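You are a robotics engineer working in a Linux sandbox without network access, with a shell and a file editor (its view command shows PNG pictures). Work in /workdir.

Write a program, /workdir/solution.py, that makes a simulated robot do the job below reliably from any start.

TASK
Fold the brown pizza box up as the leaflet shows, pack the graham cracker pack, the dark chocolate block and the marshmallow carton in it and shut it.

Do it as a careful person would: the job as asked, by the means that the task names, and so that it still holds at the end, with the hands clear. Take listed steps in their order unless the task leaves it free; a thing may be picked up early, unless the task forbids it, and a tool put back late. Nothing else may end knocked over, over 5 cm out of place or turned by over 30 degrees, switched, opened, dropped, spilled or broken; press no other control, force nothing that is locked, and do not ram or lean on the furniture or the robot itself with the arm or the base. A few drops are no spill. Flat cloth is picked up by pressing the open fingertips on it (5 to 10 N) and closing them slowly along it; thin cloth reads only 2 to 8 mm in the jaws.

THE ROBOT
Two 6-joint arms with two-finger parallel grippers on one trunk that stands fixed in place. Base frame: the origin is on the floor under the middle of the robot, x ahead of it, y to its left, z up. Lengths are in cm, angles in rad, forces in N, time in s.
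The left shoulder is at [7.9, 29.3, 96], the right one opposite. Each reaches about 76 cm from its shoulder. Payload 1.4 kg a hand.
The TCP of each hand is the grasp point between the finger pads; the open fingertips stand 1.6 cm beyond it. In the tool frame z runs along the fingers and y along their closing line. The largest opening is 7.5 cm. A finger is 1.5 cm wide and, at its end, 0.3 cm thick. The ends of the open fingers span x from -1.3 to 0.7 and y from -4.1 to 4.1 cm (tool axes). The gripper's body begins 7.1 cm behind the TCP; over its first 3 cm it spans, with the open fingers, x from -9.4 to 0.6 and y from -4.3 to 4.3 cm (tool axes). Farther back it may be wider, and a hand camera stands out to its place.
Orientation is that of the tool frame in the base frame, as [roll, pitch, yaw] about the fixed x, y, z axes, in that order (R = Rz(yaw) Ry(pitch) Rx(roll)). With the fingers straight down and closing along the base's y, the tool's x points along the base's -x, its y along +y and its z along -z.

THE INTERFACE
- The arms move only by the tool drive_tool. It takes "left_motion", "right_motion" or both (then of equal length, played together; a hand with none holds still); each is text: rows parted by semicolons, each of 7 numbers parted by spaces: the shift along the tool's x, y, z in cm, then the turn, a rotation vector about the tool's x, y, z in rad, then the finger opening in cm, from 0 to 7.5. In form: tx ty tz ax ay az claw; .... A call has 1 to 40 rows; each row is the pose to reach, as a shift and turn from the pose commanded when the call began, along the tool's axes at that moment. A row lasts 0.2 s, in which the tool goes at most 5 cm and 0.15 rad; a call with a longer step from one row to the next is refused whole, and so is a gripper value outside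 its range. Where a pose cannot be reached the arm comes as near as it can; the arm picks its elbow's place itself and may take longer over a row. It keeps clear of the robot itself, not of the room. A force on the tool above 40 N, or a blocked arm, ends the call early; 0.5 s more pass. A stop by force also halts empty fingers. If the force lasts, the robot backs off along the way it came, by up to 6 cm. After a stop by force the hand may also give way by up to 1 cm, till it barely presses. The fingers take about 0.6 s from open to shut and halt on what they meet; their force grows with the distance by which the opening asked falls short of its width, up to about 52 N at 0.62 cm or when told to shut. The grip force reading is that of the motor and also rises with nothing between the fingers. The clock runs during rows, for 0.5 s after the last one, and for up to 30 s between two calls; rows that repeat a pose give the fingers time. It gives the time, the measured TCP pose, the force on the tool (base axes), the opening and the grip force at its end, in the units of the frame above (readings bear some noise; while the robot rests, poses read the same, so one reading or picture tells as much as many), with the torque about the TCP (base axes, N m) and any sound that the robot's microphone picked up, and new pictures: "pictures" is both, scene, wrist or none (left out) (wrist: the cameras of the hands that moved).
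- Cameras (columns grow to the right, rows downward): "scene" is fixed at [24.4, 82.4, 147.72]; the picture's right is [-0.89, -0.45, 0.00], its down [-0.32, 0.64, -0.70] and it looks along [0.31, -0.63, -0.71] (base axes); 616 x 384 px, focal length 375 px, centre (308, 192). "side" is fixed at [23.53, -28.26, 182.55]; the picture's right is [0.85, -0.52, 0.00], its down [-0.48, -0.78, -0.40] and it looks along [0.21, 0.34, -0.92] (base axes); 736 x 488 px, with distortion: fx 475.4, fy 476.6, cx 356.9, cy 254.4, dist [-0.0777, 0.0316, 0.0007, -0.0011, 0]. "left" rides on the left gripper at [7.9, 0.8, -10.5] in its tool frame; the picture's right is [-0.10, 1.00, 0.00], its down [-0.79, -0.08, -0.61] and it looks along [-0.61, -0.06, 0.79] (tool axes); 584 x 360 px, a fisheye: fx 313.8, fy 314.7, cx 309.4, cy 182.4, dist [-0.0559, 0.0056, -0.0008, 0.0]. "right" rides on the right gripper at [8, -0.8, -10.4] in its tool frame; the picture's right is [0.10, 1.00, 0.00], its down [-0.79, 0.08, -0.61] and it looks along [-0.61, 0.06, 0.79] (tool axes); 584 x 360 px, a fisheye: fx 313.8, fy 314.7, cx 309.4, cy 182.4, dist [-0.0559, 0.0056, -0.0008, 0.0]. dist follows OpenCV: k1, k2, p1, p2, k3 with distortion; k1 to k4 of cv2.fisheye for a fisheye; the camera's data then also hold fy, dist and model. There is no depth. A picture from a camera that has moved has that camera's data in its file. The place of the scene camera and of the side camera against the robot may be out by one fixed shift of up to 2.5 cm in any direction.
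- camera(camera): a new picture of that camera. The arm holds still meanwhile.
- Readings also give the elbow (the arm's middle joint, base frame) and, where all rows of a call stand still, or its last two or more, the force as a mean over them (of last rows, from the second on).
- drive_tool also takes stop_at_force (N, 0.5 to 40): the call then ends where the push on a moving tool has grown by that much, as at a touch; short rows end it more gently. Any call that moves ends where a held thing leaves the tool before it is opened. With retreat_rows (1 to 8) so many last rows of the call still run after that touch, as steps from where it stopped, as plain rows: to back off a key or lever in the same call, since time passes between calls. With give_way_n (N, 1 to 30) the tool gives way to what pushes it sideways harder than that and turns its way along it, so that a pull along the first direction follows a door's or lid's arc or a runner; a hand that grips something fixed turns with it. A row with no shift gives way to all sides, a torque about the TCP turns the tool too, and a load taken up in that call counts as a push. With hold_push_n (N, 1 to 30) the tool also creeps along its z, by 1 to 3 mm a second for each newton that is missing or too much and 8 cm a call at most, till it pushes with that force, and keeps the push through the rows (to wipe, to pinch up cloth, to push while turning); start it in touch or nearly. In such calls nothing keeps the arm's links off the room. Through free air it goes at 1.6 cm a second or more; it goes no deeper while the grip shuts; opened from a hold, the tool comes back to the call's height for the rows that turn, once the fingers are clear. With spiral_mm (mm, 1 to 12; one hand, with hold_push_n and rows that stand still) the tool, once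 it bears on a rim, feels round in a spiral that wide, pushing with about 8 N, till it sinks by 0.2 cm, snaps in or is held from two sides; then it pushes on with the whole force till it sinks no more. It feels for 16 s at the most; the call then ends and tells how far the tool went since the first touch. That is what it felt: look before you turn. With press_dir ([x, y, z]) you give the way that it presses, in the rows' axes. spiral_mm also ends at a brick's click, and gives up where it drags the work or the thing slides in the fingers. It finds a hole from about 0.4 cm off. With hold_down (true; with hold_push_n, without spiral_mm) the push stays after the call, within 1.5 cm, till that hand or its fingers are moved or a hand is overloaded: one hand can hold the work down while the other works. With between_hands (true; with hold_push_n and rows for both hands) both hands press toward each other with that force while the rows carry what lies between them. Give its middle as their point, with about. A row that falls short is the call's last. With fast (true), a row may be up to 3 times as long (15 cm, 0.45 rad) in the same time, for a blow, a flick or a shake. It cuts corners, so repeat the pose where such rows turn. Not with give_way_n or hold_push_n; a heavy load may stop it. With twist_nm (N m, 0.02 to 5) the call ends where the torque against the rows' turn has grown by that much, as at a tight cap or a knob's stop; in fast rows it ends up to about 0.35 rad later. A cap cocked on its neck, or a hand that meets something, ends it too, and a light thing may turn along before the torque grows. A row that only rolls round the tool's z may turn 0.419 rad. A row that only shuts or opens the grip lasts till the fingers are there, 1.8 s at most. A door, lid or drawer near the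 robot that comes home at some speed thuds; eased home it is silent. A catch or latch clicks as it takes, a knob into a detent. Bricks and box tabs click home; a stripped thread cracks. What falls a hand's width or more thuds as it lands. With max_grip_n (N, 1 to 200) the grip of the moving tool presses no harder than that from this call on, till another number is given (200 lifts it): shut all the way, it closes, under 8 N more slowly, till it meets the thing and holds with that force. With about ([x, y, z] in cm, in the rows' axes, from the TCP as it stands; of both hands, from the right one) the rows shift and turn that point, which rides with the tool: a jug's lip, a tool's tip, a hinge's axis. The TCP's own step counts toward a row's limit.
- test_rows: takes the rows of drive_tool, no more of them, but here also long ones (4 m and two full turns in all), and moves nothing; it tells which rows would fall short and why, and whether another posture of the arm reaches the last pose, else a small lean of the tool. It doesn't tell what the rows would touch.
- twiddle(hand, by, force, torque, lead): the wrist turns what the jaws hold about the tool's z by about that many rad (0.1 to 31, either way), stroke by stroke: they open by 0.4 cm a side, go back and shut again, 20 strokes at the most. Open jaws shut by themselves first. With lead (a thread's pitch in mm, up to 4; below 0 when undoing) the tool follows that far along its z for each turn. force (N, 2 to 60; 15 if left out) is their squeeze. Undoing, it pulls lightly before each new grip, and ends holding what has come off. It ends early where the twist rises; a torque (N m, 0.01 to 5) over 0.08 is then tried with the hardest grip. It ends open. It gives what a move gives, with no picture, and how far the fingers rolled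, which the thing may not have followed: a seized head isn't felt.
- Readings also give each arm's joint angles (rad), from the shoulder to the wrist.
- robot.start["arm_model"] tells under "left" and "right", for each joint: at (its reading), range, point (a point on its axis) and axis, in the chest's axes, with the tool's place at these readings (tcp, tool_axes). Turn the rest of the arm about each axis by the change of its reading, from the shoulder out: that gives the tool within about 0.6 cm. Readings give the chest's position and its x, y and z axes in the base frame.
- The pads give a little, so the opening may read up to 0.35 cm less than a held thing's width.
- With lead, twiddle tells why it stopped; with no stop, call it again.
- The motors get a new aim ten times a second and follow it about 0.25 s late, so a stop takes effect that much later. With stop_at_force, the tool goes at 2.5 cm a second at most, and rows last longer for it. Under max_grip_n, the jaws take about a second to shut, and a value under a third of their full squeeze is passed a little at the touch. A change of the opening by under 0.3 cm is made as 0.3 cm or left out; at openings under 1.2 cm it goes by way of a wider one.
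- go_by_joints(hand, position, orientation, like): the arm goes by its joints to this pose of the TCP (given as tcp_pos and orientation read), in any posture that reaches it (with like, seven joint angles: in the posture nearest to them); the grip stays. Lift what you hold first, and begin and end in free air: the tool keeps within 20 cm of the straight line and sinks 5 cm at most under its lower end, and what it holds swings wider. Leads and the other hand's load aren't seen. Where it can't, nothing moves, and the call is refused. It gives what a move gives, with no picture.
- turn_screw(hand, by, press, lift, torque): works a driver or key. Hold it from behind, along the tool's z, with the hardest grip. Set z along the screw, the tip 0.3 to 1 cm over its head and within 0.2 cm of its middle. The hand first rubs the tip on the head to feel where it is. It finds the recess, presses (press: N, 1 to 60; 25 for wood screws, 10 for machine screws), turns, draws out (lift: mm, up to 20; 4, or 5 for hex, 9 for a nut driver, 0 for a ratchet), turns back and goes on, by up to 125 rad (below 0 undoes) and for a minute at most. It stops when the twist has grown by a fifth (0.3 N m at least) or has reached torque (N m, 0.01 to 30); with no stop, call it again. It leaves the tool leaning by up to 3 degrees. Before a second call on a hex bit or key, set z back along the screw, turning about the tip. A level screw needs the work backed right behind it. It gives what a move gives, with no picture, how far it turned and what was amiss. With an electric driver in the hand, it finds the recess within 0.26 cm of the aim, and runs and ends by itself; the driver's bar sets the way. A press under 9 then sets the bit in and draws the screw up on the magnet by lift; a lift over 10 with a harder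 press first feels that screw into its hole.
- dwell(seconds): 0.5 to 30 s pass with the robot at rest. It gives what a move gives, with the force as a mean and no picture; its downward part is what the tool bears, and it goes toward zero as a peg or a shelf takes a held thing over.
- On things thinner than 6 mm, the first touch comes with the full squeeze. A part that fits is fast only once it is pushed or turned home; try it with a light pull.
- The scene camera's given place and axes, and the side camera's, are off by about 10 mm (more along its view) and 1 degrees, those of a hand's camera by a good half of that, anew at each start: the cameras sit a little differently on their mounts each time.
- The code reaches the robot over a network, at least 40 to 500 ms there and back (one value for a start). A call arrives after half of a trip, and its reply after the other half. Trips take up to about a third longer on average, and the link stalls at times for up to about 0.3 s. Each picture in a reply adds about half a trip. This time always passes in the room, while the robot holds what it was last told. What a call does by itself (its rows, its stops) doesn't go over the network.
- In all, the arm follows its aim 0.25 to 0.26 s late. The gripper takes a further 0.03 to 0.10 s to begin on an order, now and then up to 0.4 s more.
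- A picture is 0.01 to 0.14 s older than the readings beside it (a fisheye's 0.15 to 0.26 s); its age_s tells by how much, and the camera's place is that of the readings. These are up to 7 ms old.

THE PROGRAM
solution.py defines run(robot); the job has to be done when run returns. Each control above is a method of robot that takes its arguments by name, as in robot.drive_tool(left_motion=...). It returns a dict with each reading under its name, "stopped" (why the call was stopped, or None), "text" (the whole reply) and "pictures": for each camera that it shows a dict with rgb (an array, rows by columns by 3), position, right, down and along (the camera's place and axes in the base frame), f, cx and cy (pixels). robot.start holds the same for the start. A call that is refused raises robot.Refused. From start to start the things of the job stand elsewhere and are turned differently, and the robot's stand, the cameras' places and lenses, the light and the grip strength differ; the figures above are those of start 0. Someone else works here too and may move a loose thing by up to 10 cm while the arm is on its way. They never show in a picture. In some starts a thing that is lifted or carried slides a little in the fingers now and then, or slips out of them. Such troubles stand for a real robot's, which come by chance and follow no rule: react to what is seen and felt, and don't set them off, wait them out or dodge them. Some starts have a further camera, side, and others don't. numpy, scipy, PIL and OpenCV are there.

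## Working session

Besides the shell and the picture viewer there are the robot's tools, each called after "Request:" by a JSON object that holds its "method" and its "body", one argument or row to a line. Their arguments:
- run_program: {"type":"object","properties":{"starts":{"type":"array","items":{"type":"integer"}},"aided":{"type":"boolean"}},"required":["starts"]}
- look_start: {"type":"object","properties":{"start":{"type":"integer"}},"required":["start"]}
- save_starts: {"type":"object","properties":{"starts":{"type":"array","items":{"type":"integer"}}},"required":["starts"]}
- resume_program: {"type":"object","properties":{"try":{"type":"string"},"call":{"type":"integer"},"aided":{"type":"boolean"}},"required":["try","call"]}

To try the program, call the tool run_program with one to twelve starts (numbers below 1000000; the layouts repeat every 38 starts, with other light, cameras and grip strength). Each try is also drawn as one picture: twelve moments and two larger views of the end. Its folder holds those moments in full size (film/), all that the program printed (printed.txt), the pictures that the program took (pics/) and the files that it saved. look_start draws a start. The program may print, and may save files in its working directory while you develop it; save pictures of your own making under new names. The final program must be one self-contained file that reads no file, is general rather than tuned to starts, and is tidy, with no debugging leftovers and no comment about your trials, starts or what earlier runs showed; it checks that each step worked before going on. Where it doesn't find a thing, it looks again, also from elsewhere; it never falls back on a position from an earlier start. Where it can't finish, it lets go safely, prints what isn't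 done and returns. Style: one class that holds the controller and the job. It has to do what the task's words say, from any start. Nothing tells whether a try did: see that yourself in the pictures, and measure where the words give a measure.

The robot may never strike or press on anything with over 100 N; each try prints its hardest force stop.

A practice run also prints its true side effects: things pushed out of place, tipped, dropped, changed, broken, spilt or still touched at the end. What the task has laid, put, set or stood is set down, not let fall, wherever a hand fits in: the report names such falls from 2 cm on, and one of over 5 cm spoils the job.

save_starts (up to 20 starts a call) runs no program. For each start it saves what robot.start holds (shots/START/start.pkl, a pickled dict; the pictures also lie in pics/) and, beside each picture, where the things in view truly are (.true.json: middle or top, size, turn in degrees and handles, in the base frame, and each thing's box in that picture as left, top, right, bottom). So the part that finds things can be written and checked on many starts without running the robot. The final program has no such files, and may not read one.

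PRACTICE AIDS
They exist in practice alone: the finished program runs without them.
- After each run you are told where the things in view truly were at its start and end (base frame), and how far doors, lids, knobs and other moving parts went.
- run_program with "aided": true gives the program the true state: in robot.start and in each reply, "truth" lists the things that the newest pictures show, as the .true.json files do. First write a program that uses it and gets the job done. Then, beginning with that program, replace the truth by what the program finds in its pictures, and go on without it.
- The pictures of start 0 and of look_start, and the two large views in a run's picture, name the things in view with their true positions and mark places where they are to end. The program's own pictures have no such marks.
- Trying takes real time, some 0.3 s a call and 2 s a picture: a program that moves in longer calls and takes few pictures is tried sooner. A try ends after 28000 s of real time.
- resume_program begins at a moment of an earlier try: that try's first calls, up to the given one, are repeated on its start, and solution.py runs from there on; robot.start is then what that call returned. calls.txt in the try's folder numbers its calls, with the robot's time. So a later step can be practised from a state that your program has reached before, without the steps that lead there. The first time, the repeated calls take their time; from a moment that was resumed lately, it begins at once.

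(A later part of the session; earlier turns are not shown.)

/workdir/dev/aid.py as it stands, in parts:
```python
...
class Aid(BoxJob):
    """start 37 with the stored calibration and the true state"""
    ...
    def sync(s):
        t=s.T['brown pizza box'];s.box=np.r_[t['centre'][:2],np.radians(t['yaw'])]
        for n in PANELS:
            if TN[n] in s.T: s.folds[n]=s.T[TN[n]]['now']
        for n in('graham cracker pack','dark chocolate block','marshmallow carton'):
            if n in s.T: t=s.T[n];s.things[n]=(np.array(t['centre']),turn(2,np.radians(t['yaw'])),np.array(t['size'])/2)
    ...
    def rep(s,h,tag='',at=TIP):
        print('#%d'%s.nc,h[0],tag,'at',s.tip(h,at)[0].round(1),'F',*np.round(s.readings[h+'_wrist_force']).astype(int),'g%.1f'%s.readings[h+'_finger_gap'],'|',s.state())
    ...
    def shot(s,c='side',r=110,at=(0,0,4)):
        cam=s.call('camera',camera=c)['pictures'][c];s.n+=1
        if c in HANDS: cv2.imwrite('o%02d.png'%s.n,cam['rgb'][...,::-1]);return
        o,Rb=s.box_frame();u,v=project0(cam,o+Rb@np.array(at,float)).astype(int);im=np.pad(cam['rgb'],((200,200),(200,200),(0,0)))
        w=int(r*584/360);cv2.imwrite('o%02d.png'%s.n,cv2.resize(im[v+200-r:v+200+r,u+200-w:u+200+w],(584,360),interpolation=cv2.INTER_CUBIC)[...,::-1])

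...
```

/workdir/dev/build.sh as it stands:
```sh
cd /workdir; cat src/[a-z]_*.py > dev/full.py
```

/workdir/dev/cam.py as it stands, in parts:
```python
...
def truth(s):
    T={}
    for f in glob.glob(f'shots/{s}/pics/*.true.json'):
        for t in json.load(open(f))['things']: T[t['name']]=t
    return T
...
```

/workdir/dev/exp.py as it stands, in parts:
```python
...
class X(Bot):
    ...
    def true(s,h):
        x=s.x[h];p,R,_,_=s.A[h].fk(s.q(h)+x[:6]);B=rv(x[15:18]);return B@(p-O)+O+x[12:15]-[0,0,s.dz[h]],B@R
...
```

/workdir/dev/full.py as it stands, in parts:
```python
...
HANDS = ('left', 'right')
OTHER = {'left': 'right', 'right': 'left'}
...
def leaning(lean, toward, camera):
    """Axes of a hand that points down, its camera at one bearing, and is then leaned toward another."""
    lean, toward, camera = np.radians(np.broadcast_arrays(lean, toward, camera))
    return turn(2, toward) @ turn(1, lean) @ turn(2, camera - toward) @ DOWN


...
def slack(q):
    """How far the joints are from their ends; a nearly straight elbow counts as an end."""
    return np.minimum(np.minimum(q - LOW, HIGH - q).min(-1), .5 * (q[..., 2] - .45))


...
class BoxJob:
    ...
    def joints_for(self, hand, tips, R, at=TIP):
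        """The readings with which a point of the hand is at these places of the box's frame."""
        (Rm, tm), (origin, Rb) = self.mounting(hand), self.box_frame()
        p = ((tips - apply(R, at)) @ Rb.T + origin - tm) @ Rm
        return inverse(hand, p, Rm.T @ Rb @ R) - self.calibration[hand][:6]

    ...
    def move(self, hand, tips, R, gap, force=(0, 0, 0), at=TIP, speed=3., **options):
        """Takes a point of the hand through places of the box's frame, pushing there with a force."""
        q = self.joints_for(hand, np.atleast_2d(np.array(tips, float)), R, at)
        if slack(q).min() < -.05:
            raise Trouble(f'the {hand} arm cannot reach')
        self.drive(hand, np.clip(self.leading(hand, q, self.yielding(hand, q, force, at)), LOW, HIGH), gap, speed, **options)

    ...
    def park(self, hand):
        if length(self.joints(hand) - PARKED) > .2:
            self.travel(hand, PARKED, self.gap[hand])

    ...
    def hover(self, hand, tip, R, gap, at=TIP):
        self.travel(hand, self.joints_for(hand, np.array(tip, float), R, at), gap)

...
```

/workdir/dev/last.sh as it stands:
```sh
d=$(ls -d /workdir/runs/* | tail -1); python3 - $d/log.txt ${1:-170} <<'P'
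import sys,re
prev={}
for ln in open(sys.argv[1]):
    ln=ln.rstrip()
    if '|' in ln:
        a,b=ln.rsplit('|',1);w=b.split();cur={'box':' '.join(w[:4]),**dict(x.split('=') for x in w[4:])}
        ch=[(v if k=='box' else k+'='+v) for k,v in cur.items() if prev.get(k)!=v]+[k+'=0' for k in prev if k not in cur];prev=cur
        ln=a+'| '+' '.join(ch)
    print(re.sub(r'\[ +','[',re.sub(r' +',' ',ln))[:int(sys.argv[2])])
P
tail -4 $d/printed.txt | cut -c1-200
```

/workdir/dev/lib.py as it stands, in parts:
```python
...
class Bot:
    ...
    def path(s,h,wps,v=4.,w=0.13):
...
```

```bash
cd /workdir; cat src/f_ears.py src/g_front.py dev/aid.py dev/cam.py; cat dev/vis.py
```

```text
    def ear_path(self, name, R, finger):
        """Places and pushes for the outer fingertip to sweep an ear round, low down, and back onto its wall."""
        side, ahead, crease, _ = PANELS[name]
        out = PANELS[side][1]
        tips, pushes = [], []
        for angle in (min(self.folds[name], 0), 20, 50, 75, 100, 125, 148, 166):
            folds = {**self.folds, side: 88, name: angle}
            Rp, tp = panel_frames(folds)[name]
            tip = Rp @ (10.3 * out + (crease + np.interp(angle, [20, 90, 160], [5.1, 4.3, 4])) * ahead) + tp
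            tip[2] = 1.4 + lowest(R, EAR_GAP, finger)
            push = unit(Rp[:, 2] * [1, 1, 0])
            tips.append(just_touching(name, folds, tip, R, EAR_GAP, -push, finger))
            pushes.append(1.1 * push)
        return np.array(tips), np.array(pushes)

    def plan_ear(self, name):
        side, ahead, crease, _ = PANELS[name]
        out = PANELS[side][1]
        skew, roll, pitch, finger = grid((-20, -10, 0, 10, 20), (0, 5, 10), range(-20, 41, 5), (1, -1))
        R = straddling(out, skew, roll, pitch, finger)
        middles = np.array([(9.5, 14, 9), (9.5, 14, 1.5), (7, 14, 1.5), (2.3, 10, 1.5), (5.5, 5, 1.5), (2.3, 10, 9)]) @ [out, ahead, Z]
        cost = (pitch / 35) ** 2 + (skew / 12) ** 2 + ((roll - 5) / 10) ** 2 + (np.maximum(overhang(R, -ahead), 0) / .12) ** 2
        options = []
        for hand in HANDS:
            places, axes, holding = self.wall_grips(OTHER[hand], side, -ahead[1] * np.array([5, 3.5]))
            total, i, j = self.best_pair(self.postures(hand, middles, R, EAR_GAP, cost, touching=[name, side]), holding)
            if i is not None:
                options.append((total, hand, R[i], finger[i], places[j], axes[j], (skew[i], roll[i], pitch[i])))
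        return min(options, key=lambda option: option[0], default=(np.inf,))

    def fold_ear(self, name):
        """Sweeps an ear round with one finger, while the other hand holds the base."""
        cost, hand, R, finger, spot, axes, info = self.plan_ear(name)
        print(name, 'cost %.1f' % cost, hand, finger, np.array(info), spot, -axes[:, 2], axes[:, 0])
        side = PANELS[name][0]
        out = PANELS[side][1]
        tips, pushes = self.ear_path(name, R, finger)
        at = pad(EAR_GAP, finger)
        entry = tips[0] + 1.3 * out
        self.take_wall(OTHER[hand], side, spot, axes, 10)
        self.hover(hand, entry + 8 * Z, R, EAR_GAP, at)
        self.move(hand, entry, R, EAR_GAP, at=at)
        self.move(hand, tips, R, EAR_GAP, pushes, at, 1)
        self.rep(hand, str(tips[-1].round(1)), at)
        self.move(hand, tips[:2:-1], R, EAR_GAP, pushes[:2:-1] * np.c_[[.7, .5, .2, 0, 0]], at, .7)
        self.move(hand, tips[3] + 8 * Z, R, EAR_GAP, at=at)
        self.leave_wall(OTHER[hand], spot, axes)
        self.rep(hand, 'done')

    def plan_front(self):
        skew, pitch, finger = grid((-10, 0, 10), range(-15, 31, 5), (1, -1))
        R = np.stack([straddling(-Y, skew, roll, pitch, finger) for roll in (25, 25, 35, 38, 42, 0, 0)], 1)
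        tips = np.array([(-22.5, 8), (-22.5, .6), (-15, 8), (-6.5, 8.5), (-7.3, 4), (-8.8, 2.4), (-8.8, 9)]) @ [Y, Z]
        cost = (pitch / 12) ** 2 + (skew / 6) ** 2 + poor_catch(R[:, 0], -Y)
        spots = [(0, 3, 0), (-3, 3, .1), (3, 3, .1), (0, 5, .5)]
        options = []
        for hand in HANDS:
            places, axes, holding = self.holds(OTHER[hand], spots, [self.folds])
            total, i, j = self.best_pair(self.postures(hand, tips, R, 3, cost, touching=PANELS), holding)
            if i is not None:
                options.append((total, hand, skew[i], pitch[i], finger[i], places[j], axes[j]))
        return min(options, key=lambda option: option[0], default=(np.inf,))

    def roll_front(self):
        """Wedges under the inner wall, rolls it with the front wall over the ears and pinches the two together."""
        cost, hand, skew, pitch, finger, spot, axes = self.plan_front()
        print('front cost %.1f' % cost, hand, skew, pitch, finger, spot, -axes[:, 2], axes[:, 0])

        def way(angle):
            return -np.cos(np.radians(angle)) * Y + np.sin(np.radians(angle)) * Z

        def leaned(roll):
            return straddling(-Y, skew, roll, pitch, finger)

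        R, at = leaned(25), pad(LIFT_GAP, finger)
        self.hold_down(OTHER[hand], spot, axes, 28)
        start = -22 * Y + lowest(R, LIFT_GAP, finger) * Z
        self.hover(hand, start + 8 * Z, R, LIFT_GAP, at)
        edge = start + 1.7 * Y
        self.move(hand, [start + Z, start - .3 * Z, edge - .2 * Z, edge], R, LIFT_GAP, [0 * Z, 0 * Z, 1 * Y, 4 * Y], at, 1.2)
        self.rep(hand, 'edge', at)
        tips, frames, forces, rolls = [], [], [], []
        for wall, bend, radius, roll, force in ((3, 13, 5.2, 32, (-4, 1.5)), (8, 22, 4.8, 40, (-3, 2)), (15, 32, 4.3, 40, (-2.5, 2)), (25, 36, 4, 40, (-2, 2)),
                                                (40, 34, 4, 38, (-1.5, 2)), (55, 30, 4, 38, (-1, 2)), (72, 30, 4, 38, (-1, 2.5)), (86, 36, 4, 38, (-1.5, 3))):
            tips.append(-9.15 * Y + .15 * Z + 5.7 * way(wall) + radius * way(wall + bend) - .15 * way(wall + bend + 90))
            frames.append(np.array([way(wall + bend), X, way(wall + bend + 90)]).T)
            forces.append(frames[-1] @ [force[0], 0, force[1]])
            rolls.append(leaned(roll))
        self.shove(hand, tips, np.array(rolls), LIFT_GAP, at, forces, frames, [(2.5 * (k > 0), 1, 3) for k in range(len(tips))])
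        self.move(hand, [tips[-2], tips[-3], tips[-3] + 4 * (Z - Y), tips[-3] + 9 * Z - 6 * Y], rolls[-1], LIFT_GAP, at=at, speed=1.5)
        self.rep(hand, 'done')
        self.withdraw(OTHER[hand])

    def lock_front(self):
        """Rolls the raised inner wall over the ears with the inner fingertip and pinches it against the front wall."""
        cost, hand, skew, pitch, finger, spot, axes = self.plan_front()
        print('front cost %.1f' % cost, hand, skew, pitch, finger, spot, -axes[:, 2], axes[:, 0])
        names = 'front wall', 'wall top', 'inner wall'
        first = [self.folds[name] for name in names]
        # the three creases, the fingertip's distance from the last one, the hand's roll, the push along and across the inner wall
        stages = np.array([(first[0] - 15, *first[1:], 4, 35, 0, 0), (*first, 4, 35, 0, 0), (75, 25, 34, 4, 35, -.5, 1.5), (87, 30, 37, 4, 35, -1.5, 3),
                           (88, 36, 43, 4, 35, -1.5, 4), (88, 42, 50, 3.8, 35, -1, 5), (88, 50, 60, 3.6, 35, 0, 6), (88, 60, 70, 3.4, 32, 0, 7),
                           (89, 72, 80, 3.3, 20, 0, 7), (90, 82, 86, 3.4, 8, 0, 7), (90, 90, 90, 3.6, 0, 0, 7)], float)
        tips, frames, gaps, R = [], [], [], straddling(-Y, skew, stages[:, 4], pitch, finger)
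        for stage, A in zip(stages, R):
            folds = {**self.folds, **dict(zip(names, stage))}
            Rp, tp = panel_frames(folds)['inner wall']
            tip = just_touching('inner wall', folds, tp - (15.34 + stage[3]) * Rp[:, 1], A, 5, -Rp[:, 2], -finger)
            tips.append(tip)
            frames.append(Rp @ np.array([-Y, X, Z]).T)
            gaps.append(min(7, abs(tip[1] + 9.3) / np.cos(np.radians(stage[4]))) if stage[0] > 80 else 7)
        tips, frames, gaps = np.array(tips), np.array(frames), np.array(gaps)
        forces = apply(frames, stages[:, [5, 5, 6]] * [1, 0, 1])
        self.hold_down(OTHER[hand], spot, axes, 28)
        at = pad(7, -finger)
        self.hover(hand, tips[0] + 3 * Z - 3 * Y, R[0], 7, at)
        self.move(hand, tips[:2], R[:2], 7, at=at, speed=1.5)
        self.shove(hand, tips[2:6], R[2:6], 7, at, forces[2:6], frames[2:6], [(2, 1, 3)] * 4)
        for k in range(6, 8):
            self.move(hand, [tips[k]] * 2, R[k], gaps[k], forces[k][2] * Z - 3 * Z, pad(gaps[k], -finger), .8)
            self.rep(hand, '%s %.1f' % (tips[k].round(1), gaps[k]), pad(gaps[k], -finger))
        outer = np.array([0, -9.35, 1.])
        for roll, gap, lift in ((12, 3.2, -5), (-5, 3, -4), (-5, 0, 0), (8, 0, 2), (0, 0, -8)):
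            span = max(gap, 1.2)
            self.move(hand, [outer] * 3, straddling(-Y, skew, roll, pitch, finger), gap, lift * Z, pad(span, finger), .8)
            self.rep(hand, '%d %.1f' % (roll, gap))
        self.shot()
        self.move(hand, [(0, -8.8, 1), (0, -8.8, 1), (0, -8.8, 10)], R[-1], 4, speed=1.5)
        self.withdraw(OTHER[hand])
        self.rep(hand, 'done')
import sys,pickle,re
from full import *
import full
np.set_printoptions(precision=2,suppress=True,linewidth=200)
from cam import project as project0
TN={n:'brown pizza box '+n.replace('near','left').replace('far','right').replace('wing','lid wing') for n in PANELS}
AB={n:''.join(w[0] for w in n.split()) for n in PANELS}
class Aid(BoxJob):
    """start 37 with the stored calibration and the true state"""
    def __init__(s,robot,n0=0,run=None):
        s.nc=n0;sys.stdout=open('log.txt','w',buffering=1)
        s.talk=0;s.T={};s.n=0;s.fr=[]
        if 'left_tcp_pos' not in robot.start or 'right_tcp_pos' not in robot.start: robot.start.update(robot.dwell(seconds=.5));s.nc+=1
        BoxJob.__init__(s,robot)
        x=pickle.load(open('/workdir/dev/x37.pkl','rb'))
        for h in HANDS: s.calibration[h]=np.r_[x[h][:6],x[h][12:18],x[h][6:12]]
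        s.saved={}
        if run:
            s.saved={k:v for k,v in pickle.load(open('/workdir/runs/%s/states.pkl'%run,'rb')).items() if k<=n0};s.__dict__.update(pickle.loads(s.saved[max(s.saved)]))
        else: s.call('camera',camera='side');s.call('dwell',seconds=.5);s.sync()
        print('start |',s.state())
        s.things['leaflet']=(np.array([75,3,87.]),np.eye(3),np.array([10,22,13.]))
    def call(s,control,**a):
        r=BoxJob.call(s,control,**a);s.nc+=1
        for ln in r['text'].split('\n'):
            if not re.match(r'(time_s|(left|right)_(tcp|ori|wrist|moment|finger|gripper|joint|elbow)|chest|(left|right) joints allow|truth|taken|(left|right)_mean)',ln) and ln.strip(): print('   >>',ln[:300])
        for m in re.findall(r'.{0,40}(?:click|sound|heard|thud).{0,60}',r['text']): print('   >>>',m)
        for t in (r.get('truth') or []): s.T[t['name']]=t
        return r
    def save(s):
        s.saved[s.nc]=pickle.dumps({k:getattr(s,k) for k in('aim','gap','folds','box','things','T')});pickle.dump(s.saved,open('states.pkl','wb'))
    def sync(s):
        t=s.T['brown pizza box'];s.box=np.r_[t['centre'][:2],np.radians(t['yaw'])]
        for n in PANELS:
            if TN[n] in s.T: s.folds[n]=s.T[TN[n]]['now']
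        for n in('graham cracker pack','dark chocolate block','marshmallow carton'):
            if n in s.T: t=s.T[n];s.things[n]=(np.array(t['centre']),turn(2,np.radians(t['yaw'])),np.array(t['size'])/2)
    def state(s):
        t=s.T['brown pizza box']
        return '%.1f %.1f y%.0f t%.0f '%(*t['centre'][:2],t['yaw'],t['tilt'])+' '.join(f"{AB[n]}={s.T[TN[n]]['now']:.0f}" for n in PANELS if TN[n] in s.T and abs(s.T[TN[n]]['now'])>.5)
    def rep(s,h,tag='',at=TIP):
        print('#%d'%s.nc,h[0],tag,'at',s.tip(h,at)[0].round(1),'F',*np.round(s.readings[h+'_wrist_force']).astype(int),'g%.1f'%s.readings[h+'_finger_gap'],'|',s.state())
    def drive(s,h,q,*a,**k):
        try: BoxJob.drive(s,h,q,*a,**k);s.save()
        except Trouble: s.rep(h,'STOP');print('q left',q[-1]-s.joints(h));raise
    def shot(s,c='side',r=110,at=(0,0,4)):
        cam=s.call('camera',camera=c)['pictures'][c];s.n+=1
        if c in HANDS: cv2.imwrite('o%02d.png'%s.n,cam['rgb'][...,::-1]);return
        o,Rb=s.box_frame();u,v=project0(cam,o+Rb@np.array(at,float)).astype(int);im=np.pad(cam['rgb'],((200,200),(200,200),(0,0)))
        w=int(r*584/360);cv2.imwrite('o%02d.png'%s.n,cv2.resize(im[v+200-r:v+200+r,u+200-w:u+200+w],(584,360),interpolation=cv2.INTER_CUBIC)[...,::-1])

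class Fake:
    def __init__(s): s.start=pickle.load(open('/workdir/shots/37/start.pkl','rb'))
import json,pickle,glob,numpy as np,cv2
def project(cam,P):
    P=np.asarray(P,float)-np.asarray(cam['position'])
    x=P@np.asarray(cam['right']);y=P@np.asarray(cam['down']);z=P@np.asarray(cam['along'])
    f=cam['f'];fy=cam.get('fy',f);m=cam.get('model')
    if m=='fisheye':
        r=np.hypot(x,y)+1e-12;t=np.arctan2(r,z);k=cam['dist']
        td=t*(1+k[0]*t**2+k[1]*t**4+k[2]*t**6+k[3]*t**8)
        u=x/r*td;v=y/r*td
    else:
        u=x/z;v=y/z
        if m is not None:
            k1,k2,p1,p2,k3=cam['dist'];r2=u*u+v*v;g=1+k1*r2+k2*r2**2+k3*r2**3
            u,v=u*g+2*p1*u*v+p2*(r2+2*u*u),v*g+p1*(r2+2*v*v)+2*p2*u*v
    return np.stack([cam['cx']+f*u,cam['cy']+fy*v],-1)
def truth(s):
    T={}
    for f in glob.glob(f'shots/{s}/pics/*.true.json'):
        for t in json.load(open(f))['things']: T[t['name']]=t
    return T
def start(s): return pickle.load(open(f'shots/{s}/start.pkl','rb'))
def rectify(cam,c,a,xr,yr,res,z=74.3):
    X,Y=np.meshgrid(np.arange(xr[0],xr[1],res),np.arange(yr[0],yr[1],res),indexing='ij')
    P=np.stack([c[0]+np.cos(a)*X-np.sin(a)*Y,c[1]+np.sin(a)*X+np.cos(a)*Y,np.full_like(X,z)],-1)
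    uv=project(cam,P).astype(np.float32)
    return cv2.remap(cam['rgb'],uv[...,0],uv[...,1],cv2.INTER_CUBIC)
from lib import *
from cam import project
from scipy.optimize import least_squares
from scipy.ndimage import map_coordinates
HALF=.15
def mir(P): return [(-x,y) for x,y in P][::-1]
def flipy(P): return [(x,-y) for x,y in P][::-1]
SIDE=[(8.65,-8.82),(14.15,-8.82),(14.15,8.82),(8.65,8.82)]
EAR=[(8.95,8.82),(14.0,8.82),(14.0,12.9),(13.1,14.7),(8.95,14.7)]
WING=[(8.17,15.3),(9.3,15.75),(10.9,17.1),(12.2,18.9),(12.95,20.6),(12.95,29.7),(8.17,31.4)]
PANELS={
 'base':(None,(0,0),(1,0),[(-8.65,-9.15),(8.65,-9.15),(8.65,9.15),(-8.65,9.15)]),
 'ls':('base',(-8.65,0),(0,1),mir(SIDE)),'rs':('base',(8.65,0),(0,-1),SIDE),
 'lfe':('ls',(0,-8.82),(-1,0),mir(flipy(EAR))),'rfe':('rs',(0,-8.82),(-1,0),flipy(EAR)),
 'lbe':('ls',(0,8.82),(1,0),mir(EAR)),'rbe':('rs',(0,8.82),(1,0),EAR),
 'fw':('base',(0,-9.15),(-1,0),[(-8.75,-14.66),(8.75,-14.66),(8.75,-9.15),(-8.75,-9.15)]),
 'wt':('fw',(0,-14.66),(-1,0),[(-8.3,-15.34),(8.3,-15.34),(8.3,-14.66),(-8.3,-14.66)]),
 'iw':('wt',(0,-15.34),(-1,0),[(-8.2,-20.75),(8.2,-20.75),(8.3,-15.34),(-8.3,-15.34)]),
 'bw':('base',(0,9.16),(1,0),[(-8.75,9.16),(8.75,9.16),(8.75,14.67),(-8.75,14.67)]),
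 'l':('bw',(0,14.67),(1,0),[(-8.3,14.67),(8.3,14.67),(8.3,32.0),(-8.3,32.0)]),
 'llw':('l',(-8.17,0),(0,1),mir(WING)),'rlw':('l',(8.17,0),(0,-1),WING),
 'lf':('l',(0,32.0),(1,0),[(-7.7,32.0),(7.7,32.0),(6.6,36.8),(-6.6,36.8)])}
def frames(ang):
    F={}
    for n,(par,pv,ax,_) in PANELS.items():
        if par is None: F[n]=(np.eye(3),np.array([0,0,HALF]));continue
        R=rv(np.r_[ax,0]*np.radians(ang.get(n,0)));p=np.r_[pv,0.];R0,t0=F[par]
        F[n]=(R0@R,t0+R0@(p-R@p))
    return F
def samples(step=.5):
    S=[]
    for n,(_,_,_,poly) in PANELS.items():
        P=np.array(poly,float)
        for k,(a,b) in enumerate(zip(P,np.roll(P,-1,0))):
            L=np.linalg.norm(b-a);d=(b-a)/L;m=max(1,int(L/step))
            for t in (np.arange(m)+.5)/m: S.append((n,k,*(a+(b-a)*t),d[1],-d[0]))
    return S
S=samples();SN=np.array([s[0] for s in S]);SK=np.array([s[1] for s in S]);SP=np.array([s[2:4] for s in S]);SO=np.array([s[4:6] for s in S])
def inside(poly,Q,m=0.):
    P=np.array(poly,float);D=np.roll(P,-1,0)-P;N=np.c_[D[:,1],-D[:,0]];N/=np.linalg.norm(N,axis=1)[:,None]
    return (Q@N.T-(P*N).sum(1)).max(-1)<m
FREE=~np.any([inside(p[3],SP+.6*SO,.1) for p in PANELS.values()],0)
def moved(cam,x,about=None):
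    R=rv(x[3:6]);c=dict(cam);p=np.asarray(cam['position'])
    c['position']=p+x[:3] if about is None else about+R@(p-about)+x[:3]
    for k in('right','down','along'): c[k]=R@cam[k]
    return c
def feats(rgb):
    f=cv2.GaussianBlur(rgb.astype(np.float32),(0,0),.7)
    return np.log(f[...,0]+12),(f[...,0]-f[...,2])/(f.sum(-1)+20)
def fit_flat(cam,c,Rb,widths=(45,30,16,8,4,3),verbose=False):
    L,C=feats(cam['rgb']);H,Wd=L.shape
    P=c+np.c_[SP[FREE],np.full(FREE.sum(),.3)]@Rb.T;O=np.c_[SO[FREE],np.zeros(FREE.sum())]@Rb.T
    T=np.cross([0,0,1.],O);x=np.zeros(6);about=np.asarray(cam['position'])+cam['along']*14
    for w in widths:
        cm=moved(cam,x,about);uv=project(cm,P);t=project(cm,P+.05*T)-uv;t/=np.linalg.norm(t,axis=1)[:,None]
        n=np.c_[t[:,1],-t[:,0]];n*=np.sign(((project(cm,P+.05*O)-uv)*n).sum(1))[:,None]
        s=np.arange(-w-5,w+5.01,.5);G=uv[:,None]+s[None,:,None]*n[:,None]
        sm=lambda I:np.mean([map_coordinates(I,[G[...,1]+k*t[:,1:2],G[...,0]+k*t[:,0:1]],order=1,cval=np.nan) for k in(-1.5,0,1.5)],0)
        l,ch=sm(L),sm(C);i=np.arange(10,len(s)-10)
        g=np.nan_to_num((l[:,i-2]-l[:,i+2])*(ch[:,i-6]>.07)*(ch[:,i+10]<-.03)*(ch[:,i-10]>.07))
        k=g.argmax(1).clip(1,len(i)-2);r=np.arange(len(k));a,b_,c_=g[r,k-1],g[r,k],g[r,k+1]
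        ok=(b_>.1)&(a>0)&(c_>0)&((P-cm['position'])@cm['along']>3)
        off=s[i][k]+.25*np.clip((a-c_)/np.minimum(a-2*b_+c_,-1e-6),-1,1)
        tgt=uv+off[:,None]*n
        f=lambda x:np.r_[((project(moved(cam,x,about),P[ok])-tgt[ok])*n[ok]).sum(1)/max(.5,w/8),x[:3]/2,x[3:]/.1]
        sol=least_squares(f,x,loss='cauchy',x_scale=[1,1,1,.05,.05,.05]);x=sol.x
    res=np.full(len(P),np.nan);res[ok]=sol.fun[:-6]*.5
    return moved(cam,x,about),res,tgt,np.linalg.inv(sol.jac.T@sol.jac)
def apexes(cam,guess,r=34):
    f=cv2.GaussianBlur(cam['rgb'].astype(np.float32),(0,0),.6).max(-1);out=[]
    for u,v in guess.astype(int):
        w=f[v-r:v+r+14,u-r:u+r];w=cv2.resize(w,None,fx=4,fy=4,interpolation=cv2.INTER_CUBIC)
        th,_=cv2.threshold(w.clip(0,255).astype(np.uint8),0,255,cv2.THRESH_OTSU)
        n,lab,st,_=cv2.connectedComponentsWithStats((w<th).astype(np.uint8))
        k=[i for i in range(1,n) if st[i,1]+st[i,3]==w.shape[0] and st[i,1]>4]
        if not k: out.append([np.nan]*2);continue
        m=lab==max(k,key=lambda i:st[i,4]);top=np.argmax(m.sum(1)>=8)
        out.append([u-r+(np.nonzero(m[top+6])[0].mean()+.5)/4-.5,v-r+(top+.5)/4-.5])
    return np.array(out)
def overlay(cam,c,Rb,ang,sc=1,col=(255,0,0),im=None):
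    if im is None: im=cv2.resize(cam['rgb'],None,fx=sc,fy=sc,interpolation=cv2.INTER_CUBIC)
    F=frames(ang)
    for n in PANELS:
        R,t=F[n];P=c+(np.c_[SP[SN==n],np.zeros((SN==n).sum())]@R.T+t)@Rb.T
        P=P[(P-cam['position'])@cam['along']>1]
        for u in project(cam,P)*sc+(sc-1)/2:
            if np.abs(u).max()<1e4: cv2.circle(im,tuple(np.round(u).astype(int)),1 if sc>1 else 0,col,-1)
    return im
def edges(ang,eye):
    F=frames(ang);P=np.zeros((len(SN),3));O=P.copy();T=P.copy()
    for n,(R,t) in F.items():
        m=SN==n;side=np.sign((eye-(R@np.r_[SP[m].mean(0),0]+t))@R[:,2])
        P[m]=np.c_[SP[m],np.full(m.sum(),side*HALF)]@R.T+t;O[m]=SO[m]@R[:,:2].T;T[m]=np.cross(R[:,2],O[m])
    vis=np.ones(len(P),bool)
    for n,(R,t) in F.items():
        a=(eye-t)@R;b=(P-t)@R;s=a[2]/(a[2]-b[:,2]+1e-9);Q=a[:2]+s[:,None]*(b[:,:2]-a[:2])
        vis&=~((SN!=n)&(s>0)&(s<.99)&inside(PANELS[n][3],Q,.1))
    return P,O,T,vis
def fit_cam(cam,c,Rb,ang,widths=(30,16,8,4,3),prior=(1,.03)):
    L,C=feats(cam['rgb']);x=np.zeros(6);about=np.asarray(cam['position'])+cam['along']*14
    P,O,T,vis=edges(ang,(cam['position']-c)@Rb);P=c+P[vis]@Rb.T;O=O[vis]@Rb.T;T=T[vis]@Rb.T
    for w in widths:
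        cm=moved(cam,x,about);uv=project(cm,P);t=project(cm,P+.05*T)-uv;t/=np.linalg.norm(t,axis=1)[:,None]
        n=np.c_[t[:,1],-t[:,0]];n*=np.sign(((project(cm,P+.05*O)-uv)*n).sum(1))[:,None]
        s=np.arange(-w-5,w+5.01,.5);G=uv[:,None]+s[None,:,None]*n[:,None]
        sm=lambda I:np.mean([map_coordinates(I,[G[...,1]+k*t[:,1:2],G[...,0]+k*t[:,0:1]],order=1,cval=np.nan) for k in(-1.5,0,1.5)],0)
        l,ch=sm(L),sm(C);i=np.arange(10,len(s)-10)
        g=np.nan_to_num((l[:,i-2]-l[:,i+2])*(ch[:,i-6]>.07)*(ch[:,i+10]<-.03)*(ch[:,i-10]>.07))
        k=g.argmax(1).clip(1,len(i)-2);r=np.arange(len(k));a,b_,c_=g[r,k-1],g[r,k],g[r,k+1]
        ok=(b_>.1)&(a>0)&(c_>0)&((P-cm['position'])@cm['along']>3)&FREE[vis]
        off=s[i][k]+.25*np.clip((a-c_)/np.minimum(a-2*b_+c_,-1e-6),-1,1)
        tgt=uv+off[:,None]*n
        f=lambda x:np.r_[((project(moved(cam,x,about),P[ok])-tgt[ok])*n[ok]).sum(1)/max(1.,w/4),x[:3]/prior[0],x[3:]/prior[1]]
        sol=least_squares(f,x,loss='cauchy',x_scale=[1,1,1,.05,.05,.05]);x=sol.x
    return moved(cam,x,about),ok.sum(),np.median(np.abs(sol.fun))
```

```bash
cd /workdir; python3 -c "
import json
for t in json.load(open('shots/37/pics/000_scene.true.json'))['things']:
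    print({k:v for k,v in t.items() if k not in ('box',)})
"; cat runs/057_start37/log.txt | cut -c1-220; ls runs/057_start37 runs/057_start37/*/ | head -50
```

```text
{'name': 'brown pizza box', 'centre': [46.6, 2.2, 74.1], 'size': [17.3, 18.3, 0.3], 'yaw': 2.0, 'tilt': 0, 'foot_top_z': [74.0, 74.3]}
{'name': 'graham cracker pack', 'centre': [22.1, -27.0, 75.1], 'size': [12.5, 5.4, 2.2], 'yaw': -92.0, 'tilt': 0, 'foot_top_z': [74.0, 76.2]}
{'name': 'brown pizza box inside', 'top': [46.6, 2.4, 74.3], 'size': [14.6, 14.6], 'yaw': 2.0}
{'name': 'dark chocolate block', 'centre': [40.6, -22.0, 74.8], 'size': [11.0, 3.8, 1.7], 'yaw': -162.0, 'tilt': 0, 'foot_top_z': [74.0, 75.7]}
{'name': 'marshmallow carton', 'centre': [40.9, -37.2, 75.3], 'size': [12.0, 3.8, 2.6], 'yaw': -142.0, 'tilt': 0, 'foot_top_z': [74.0, 76.6]}
{'name': 'brown pizza box left side', 'centre': [35.2, 1.8, 74.1], 'moves': 'turns', 'axis': [-0.03, 1.0, 0.0], 'pivot': [38.0, 1.9, 74.1], 'now': -0.0, 'shut_open': [90.0, 0.0]}
{'name': 'brown pizza box left front ear', 'centre': [35.6, -9.9, 74.1], 'handles': [[36.8, -12.1, 74.1]], 'moves': 'turns', 'axis': [-1.0, -0.03, 0.0], 'pivot': [35.4, -7.0, 74.1], 'now': -0.0, 'shut_open': [90.0, 0.0]}
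{'name': 'brown pizza box left back ear', 'centre': [34.9, 13.6, 74.1], 'handles': [[35.9, 15.9, 74.1]], 'moves': 'turns', 'axis': [1.0, 0.03, 0.0], 'pivot': [34.9, 10.7, 74.1], 'now': 0.0, 'shut_open': [90.0, 0.0]}
{'name': 'brown pizza box front wall', 'centre': [47.0, -9.7, 74.1], 'moves': 'turns', 'axis': [-1.0, -0.03, 0.0], 'pivot': [46.9, -7.0, 74.1], 'now': -0.0, 'shut_open': [90.0, 0.0]}
{'name': 'brown pizza box wall top', 'centre': [47.1, -12.8, 74.1], 'moves': 'turns', 'axis': [-1.0, -0.03, 0.0], 'pivot': [47.1, -12.5, 74.1], 'now': -0.0, 'shut_open': [90.0, 0.0]}
{'name': 'brown pizza box inner wall', 'centre': [47.2, -15.9, 74.1], 'handles': [[47.2, -17.8, 74.1]], 'moves': 'turns', 'axis': [-1.0, -0.03, 0.0], 'pivot': [47.1, -13.2, 74.1], 'now': -0.0, 'shut_open': [90.0, 0.0]}
{'name': 'brown pizza box back wall', 'centre': [46.3, 14.1, 74.1], 'moves': 'turns', 'axis': [1.0, 0.03, 0.0], 'pivot': [46.4, 11.3, 74.1], 'now': -0.0, 'shut_open': [90.0, 0.0]}
{'name': 'brown pizza box left lid wing', 'centre': [35.6, 25.5, 74.1], 'handles': [[33.8, 26.8, 74.1]], 'moves': 'turns', 'axis': [-0.03, 1.0, 0.0], 'pivot': [37.8, 25.3, 74.1], 'now': 0.0, 'shut_open': [90.0, 0.0]}
{'name': 'brown pizza box right side', 'centre': [58.1, 2.5, 74.1], 'moves': 'turns', 'axis': [0.03, -1.0, 0.0], 'pivot': [55.3, 2.4, 74.1], 'now': -0.0, 'shut_open': [90.0, 0.0]}
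{'name': 'brown pizza box right front ear', 'centre': [58.4, -9.2, 74.1], 'handles': [[58.0, -11.5, 74.1]], 'moves': 'turns', 'axis': [-1.0, -0.03, 0.0], 'pivot': [58.4, -6.3, 74.1], 'now': -0.0, 'shut_open': [90.0, 0.0]}
{'name': 'brown pizza box lid', 'centre': [46.0, 25.5, 74.1], 'moves': 'turns', 'axis': [1.0, 0.03, 0.0], 'pivot': [46.2, 16.8, 74.1], 'now': 0.0, 'shut_open': [90.0, 0.0]}
start | 38.6 9.8 y-2 t0 ns=90 fs=90 nfe=90 ffe=90 nbe=-15 fbe=-3 fw=90 wt=67 iw=113
      [90.1, 67.1, 112.9] [ 0.   -8.52  0.26] 48.3 0.83
#190 r (0, -20, 0) at [-0.  -8.6  0.7] F -1 0 18 g0.8 | 38.6 9.8 y-2 t0 ns=90 fs=90 nfe=90 ffe=90 nbe=-15 fbe=-3 fw=90 wt=67 iw=113
      [90.1, 67.3, 112.7] [ 0.   -8.52  0.26] 48.9 0.83
#191 r (0, -28, 0) at [ 0.  -8.7  0.7] F -2 0 27 g0.8 | 38.6 9.8 y-2 t0 ns=90 fs=90 nfe=90 ffe=90 nbe=-15 fbe=-3 fw=90 wt=68 iw=112
      [90.1, 68.3, 111.7] [ 0.   -8.52  0.25] 48.5 0.83
#192 r (0, 0, -4) at [-0.  -9.   0.4] F 0 4 -1 g0.8 | 38.6 9.8 y-2 t0 ns=90 fs=90 nfe=90 ffe=90 nbe=-15 fbe=-3 fw=90 wt=68 iw=112
      [90.1, 68.5, 111.6] [ 0.   -8.53  0.25] 48.2 0.83
#193 r (0, 0, -8) at [-0.  -8.8  0.5] F 2 8 -1 g0.8 | 38.6 9.8 y-2 t0 ns=90 fs=90 nfe=90 ffe=90 nbe=-15 fbe=-3 fw=90 wt=69 iw=111
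      [90.0, 68.7, 111.4] [ 0.   -8.53  0.25] 48.6 0.83
#194 r (4, 0, 0) at [-0.  -8.9  0.5] F 2 3 -1 g0.9 | 38.6 9.8 y-2 t0 ns=90 fs=90 nfe=90 ffe=90 nbe=-15 fbe=-3 fw=90 wt=67 iw=113
      [90.1, 66.9, 113.1] [ 0.   -8.52  0.27] 49.9 0.88
#195 r (8, 2, 0) at [-0.1 -9.4  0.4] F 2 7 -3 g1.0 | 38.9 9.4 y-5 t0 ns=90 fs=90 nfe=90 ffe=90 nbe=-15 fbe=-3 fw=90 wt=66 iw=114
      [90.0, 66.0, 113.9] [ 0.   -8.52  0.28] 50.1 0.96
#196 r (12, 2, 0) at [-0.2 -9.5  0.5] F 4 10 -2 g1.2 | 39.0 9.1 y-6 t0 ns=90 fs=90 nfe=90 ffe=90 nbe=-15 fbe=-3 fw=90 wt=63 iw=114
      [89.9, 63.4, 114.0] [ 0.   -8.29  0.31] 50.6 1.18
#197 r (0, -8, 0) at [-0.4 -9.4  0.5] F -3 -4 6 g0.9 | 39.0 9.1 y-6 t0 ns=90 fs=90 nfe=90 ffe=90 nbe=-15 fbe=-3 fw=90 wt=70 iw=110
      [90.3, 70.4, 109.7] [ 0.   -8.52  0.22] 49.0 0.86
#198 r  at [-0.1 -8.9  9.5] F -1 0 -1 g4.0 | 39.0 9.1 y-6 t0 ns=90 fs=90 nfe=90 ffe=90 nbe=-15 fbe=-3 fw=90 wt=70 iw=109
      [89.8, 69.5, 109.0] [ 0.   -8.37  0.24] 0.0 4.02
runs/057_start37:
calls.txt
film
film.png
log.txt
printed.txt
solution.py
states.pkl

runs/057_start37/film/:
00_505s.png
01_505s.png
02_505s.png
03_532s.png
04_532s.png
05_532s.png
06_532s.png
07_532s.png
08_532s.png
09_532s.png
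10_532s.png
11_532s.png
```

```bash
cd /workdir; cat > dev/t26.py <<'E'
import sys;sys.path.insert(0,'dev')
from cam import *
from collections import defaultdict
D=defaultdict(list)
for s in range(38):
    T=truth(s);b=T['brown pizza box'];a=np.radians(b['yaw']);R=np.array([[np.cos(a),-np.sin(a)],[np.sin(a),np.cos(a)]])
    # refine yaw from the pivots
    if 'brown pizza box lid' in T and 'brown pizza box inner wall' in T:
        d=np.array(T['brown pizza box lid']['centre'][:2])-T['brown pizza box inner wall']['centre'][:2];a=np.arctan2(d[1],d[0])-np.pi/2;R=np.array([[np.cos(a),-np.sin(a)],[np.sin(a),np.cos(a)]])
    for n,t in T.items():
        if 'pivot' in t:
            D[n].append(np.r_[(np.array(t['pivot'][:2])-b['centre'][:2])@R,(np.array(t['centre'][:2])-b['centre'][:2])@R,(np.array(t.get('handles',[t['centre']])[0][:2])-b['centre'][:2])@R,t['shut_open']])
np.set_printoptions(precision=3,suppress=True,linewidth=200)
for n,v in D.items(): print(n[16:].ljust(16),len(v),np.mean(v,0),np.std(v,0).max().round(3))
E
python3 dev/t26.py
cat > solution.py <<'E'
import sys
sys.path.insert(0,'/workdir/dev')
from aid import *
def run(robot):
    b=Aid(robot,197,'054_start37');b.talk=1;h='right';b.sync()
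    for k,(tip,R) in enumerate((((0,-2,2),leaning(10,90,90)),((0,-3,2),leaning(30,90,90)))):
        for h in HANDS:
            q=b.joints_for(h,np.array(tip,float),R);print(h,slack(q))
            if slack(q)>.05: break
        b.park(OTHER[h]);b.hover(h,np.array(tip)+8*Z,R,0);b.move(h,[tip]*2,R,0);b.rep(h);b.shot(h)
        b.move(h,np.array(tip)+8*Z,R,0)
E
bash dev/build.sh
```

```text
left side        38 [ -8.65    0.01  -11.429   0.015 -11.429   0.015  90.      0.   ] 0.062
left back ear    38 [-11.48    8.835 -11.384  11.768 -10.305  14.031  90.      0.   ] 0.066
left front ear   38 [-11.487  -8.812 -11.413 -11.745 -10.331 -14.006  90.      0.   ] 0.055
back wall        38 [-0.006  9.166 -0.001 11.932 -0.001 11.932 90.     0.   ] 0.062
front wall       38 [ -0.006  -9.155  -0.007 -11.925  -0.007 -11.925  90.      0.   ] 0.05
left lid wing    28 [ -8.171  23.345 -10.343  23.691 -12.077  25.008  90.      0.   ] 0.087
wall top         38 [ -0.013 -14.655  -0.016 -15.017  -0.016 -15.017  90.      0.   ] 0.058
inner wall       37 [ -0.016 -15.338  -0.008 -18.057  -0.019 -19.961  90.      0.   ] 0.065
lid              22 [ 0.008 14.675  0.013 23.331  0.013 23.331 90.     0.   ] 0.037
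right side       38 [ 8.646 -0.01  11.412 -0.    11.412 -0.    90.     0.   ] 0.048
right back ear   36 [11.478  8.819 11.406 11.76  10.975 14.007 90.     0.   ] 0.059
right front ear  24 [ 11.457  -8.826  11.382 -11.769  10.954 -14.024  90.      0.   ] 0.064
right lid wing   1 [ 8.178 23.319 10.356 23.643 12.124 25.031 90.     0.   ] 0.0
```

Request:
{"method": "resume_program", "body": {
  "try": "054_start37",
  "call": 197,
  "aided": true
}}

```text
start 37: the program ran to its end; ended at 539 s after 8 calls; force stops 0; side effects: none; picture: runs/058_start37/film.png
truly, at the start (base frame, cm): brown pizza box middle [46.6, 2.2, 74.1], turned 2.0 degrees; graham cracker pack middle [22.1, -27.0, 75.1], turned -92.0 degrees; brown pizza box inside top [46.6, 2.4, 74.3], turned 2.0 degrees; dark chocolate block middle [40.6, -22.0, 74.8], turned -162.0 degrees; marshmallow carton middle [40.9, -37.2, 75.3], turned -142.0 degrees; brown pizza box left side middle [35.2, 1.8, 74.1], turned to -0.0 degrees (shut 90.0, open 0.0); brown pizza box left front ear middle [35.6, -9.9, 74.1], turned to -0.0 degrees (shut 90.0, open 0.0); brown pizza box left back ear middle [34.9, 13.6, 74.1], turned to 0.0 degrees (shut 90.0, open 0.0); brown pizza box front wall middle [47.0, -9.7, 74.1], turned to -0.0 degrees (shut 90.0, open 0.0); brown pizza box wall top middle [47.1, -12.8, 74.1], turned to -0.0 degrees (shut 90.0, open 0.0); brown pizza box inner wall middle [47.2, -15.9, 74.1], turned to -0.0 degrees (shut 90.0, open 0.0); brown pizza box back wall middle [46.3, 14.1, 74.1], turned to -0.0 degrees (shut 90.0, open 0.0); brown pizza box left lid wing middle [35.6, 25.5, 74.1], turned to 0.0 degrees (shut 90.0, open 0.0); brown pizza box right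 side middle [58.1, 2.5, 74.1], turned to -0.0 degrees (shut 90.0, open 0.0); brown pizza box right front ear middle [58.4, -9.2, 74.1], turned to -0.0 degrees (shut 90.0, open 0.0); brown pizza box lid middle [46.0, 25.5, 74.1], turned to 0.0 degrees (shut 90.0, open 0.0)
truly, at the end (base frame, cm): brown pizza box middle [38.9, 9.4, 74.2], turned -5.0 degrees; graham cracker pack middle [22.1, -27.0, 75.1], turned -92.0 degrees; brown pizza box inside top [38.9, 9.5, 74.3], turned -5.0 degrees; dark chocolate block middle [40.6, -22.1, 74.8], turned -164.0 degrees; marshmallow carton middle [40.9, -37.2, 75.3], turned -142.0 degrees; brown pizza box wall top middle [38.2, 0.5, 79.8], turned to 69.5 degrees (shut 90.0, open 0.0); brown pizza box inner wall middle [38.2, 0.9, 77.2], turned to 108.9 degrees (shut 90.0, open 0.0); brown pizza box front wall middle [38.1, 0.2, 76.9], turned to 89.8 degrees (shut 90.0, open 0.0); brown pizza box left side middle [30.3, 10.1, 76.9], turned to 90.2 degrees (shut 90.0, open 0.0); brown pizza box left front ear middle [32.5, 1.0, 76.9], turned to 89.6 degrees (shut 90.0, open 0.0); brown pizza box right side middle [47.5, 8.6, 76.9], turned to 90.1 degrees (shut 90.0, open 0.0); brown pizza box right front ear middle [43.8, 0.1, 76.9], turned to 89.6 degrees (shut 90.0, open 0.0); brown pizza box back wall middle [39.9, 21.2, 74.1], turned to -0.0 degrees (shut 90.0, open 0.0); brown pizza box right back ear middle [48.6, 20.3, 76.9], turned to -3.2 degrees (shut 90.0, open 0.0); brown pizza box left back ear middle [30.5, 21.8, 76.9], turned to -15.1 degrees (shut 90.0, open 0.0); brown pizza box lid middle [40.8, 32.6, 74.1], turned to -0.0 degrees (shut 90.0, open 0.0)
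truly, parts that move: brown pizza box left side turns from 90 (shut) to 0 (open) degrees: -0 at the start, -0 to 90.2 on the way, 90.2 at the end; brown pizza box left front ear turns from 90 (shut) to 0 (open) degrees: -0 at the start, -0 to 89.6 on the way, 89.6 at the end; brown pizza box left back ear turns from 90 (shut) to 0 (open) degrees: 0 at the start, -15.1 to 0 on the way, -15.1 at the end; brown pizza box front wall turns from 90 (shut) to 0 (open) degrees: -0 at the start, -0 to 89.8 on the way, 89.8 at the end; brown pizza box wall top turns from 90 (shut) to 0 (open) degrees: -0 at the start, -0 to 69.5 on the way, 69.5 at the end; brown pizza box inner wall turns from 90 (shut) to 0 (open) degrees: -0 at the start, -0 to 108.9 on the way, 108.9 at the end; brown pizza box back wall turns from 90 (shut) to 0 (open) degrees: -0 at the start, -0 to -0 on the way, -0 at the end; brown pizza box left lid wing turns from 90 (shut) to 0 (open) degrees: 0 at the start, 0 to 0.5 on the way, 0.5 at the end
```

```bash
cd /workdir; bash dev/last.sh; ls runs/058_start37 runs/058_start37/pics; python3 -c "
import cv2,numpy as np
a=[cv2.imread(f'runs/058_start37/o0{i}.png') for i in (1,2)]
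cv2.imwrite('view/a.png',cv2.resize(np.vstack([x[20:250,90:530] for x in a]),None,fx=2,fy=2,interpolation=cv2.INTER_CUBIC))"
```

```text
start | 38.9 9.4 y-5 t0 ns=90 fs=90 nfe=90 ffe=90 nbe=-15 fbe=-3 fw=90 wt=70 iw=109
left 0.5932457312907734
#199 l at [-0. -2. 2.3] F -1 0 2 g0.0 | 
left 0.6874317259195438
#203 l at [-0.1 -3. 2.2] F 0 0 1 g0.0 | 
runs/058_start37:
calls.txt
film
film.png
log.txt
o01.png
o02.png
pics
printed.txt
solution.py
states.pkl

runs/058_start37/pics:
246_scene.json
246_scene.png
249_left.json
249_left.png
253_left.json
253_left.png
```

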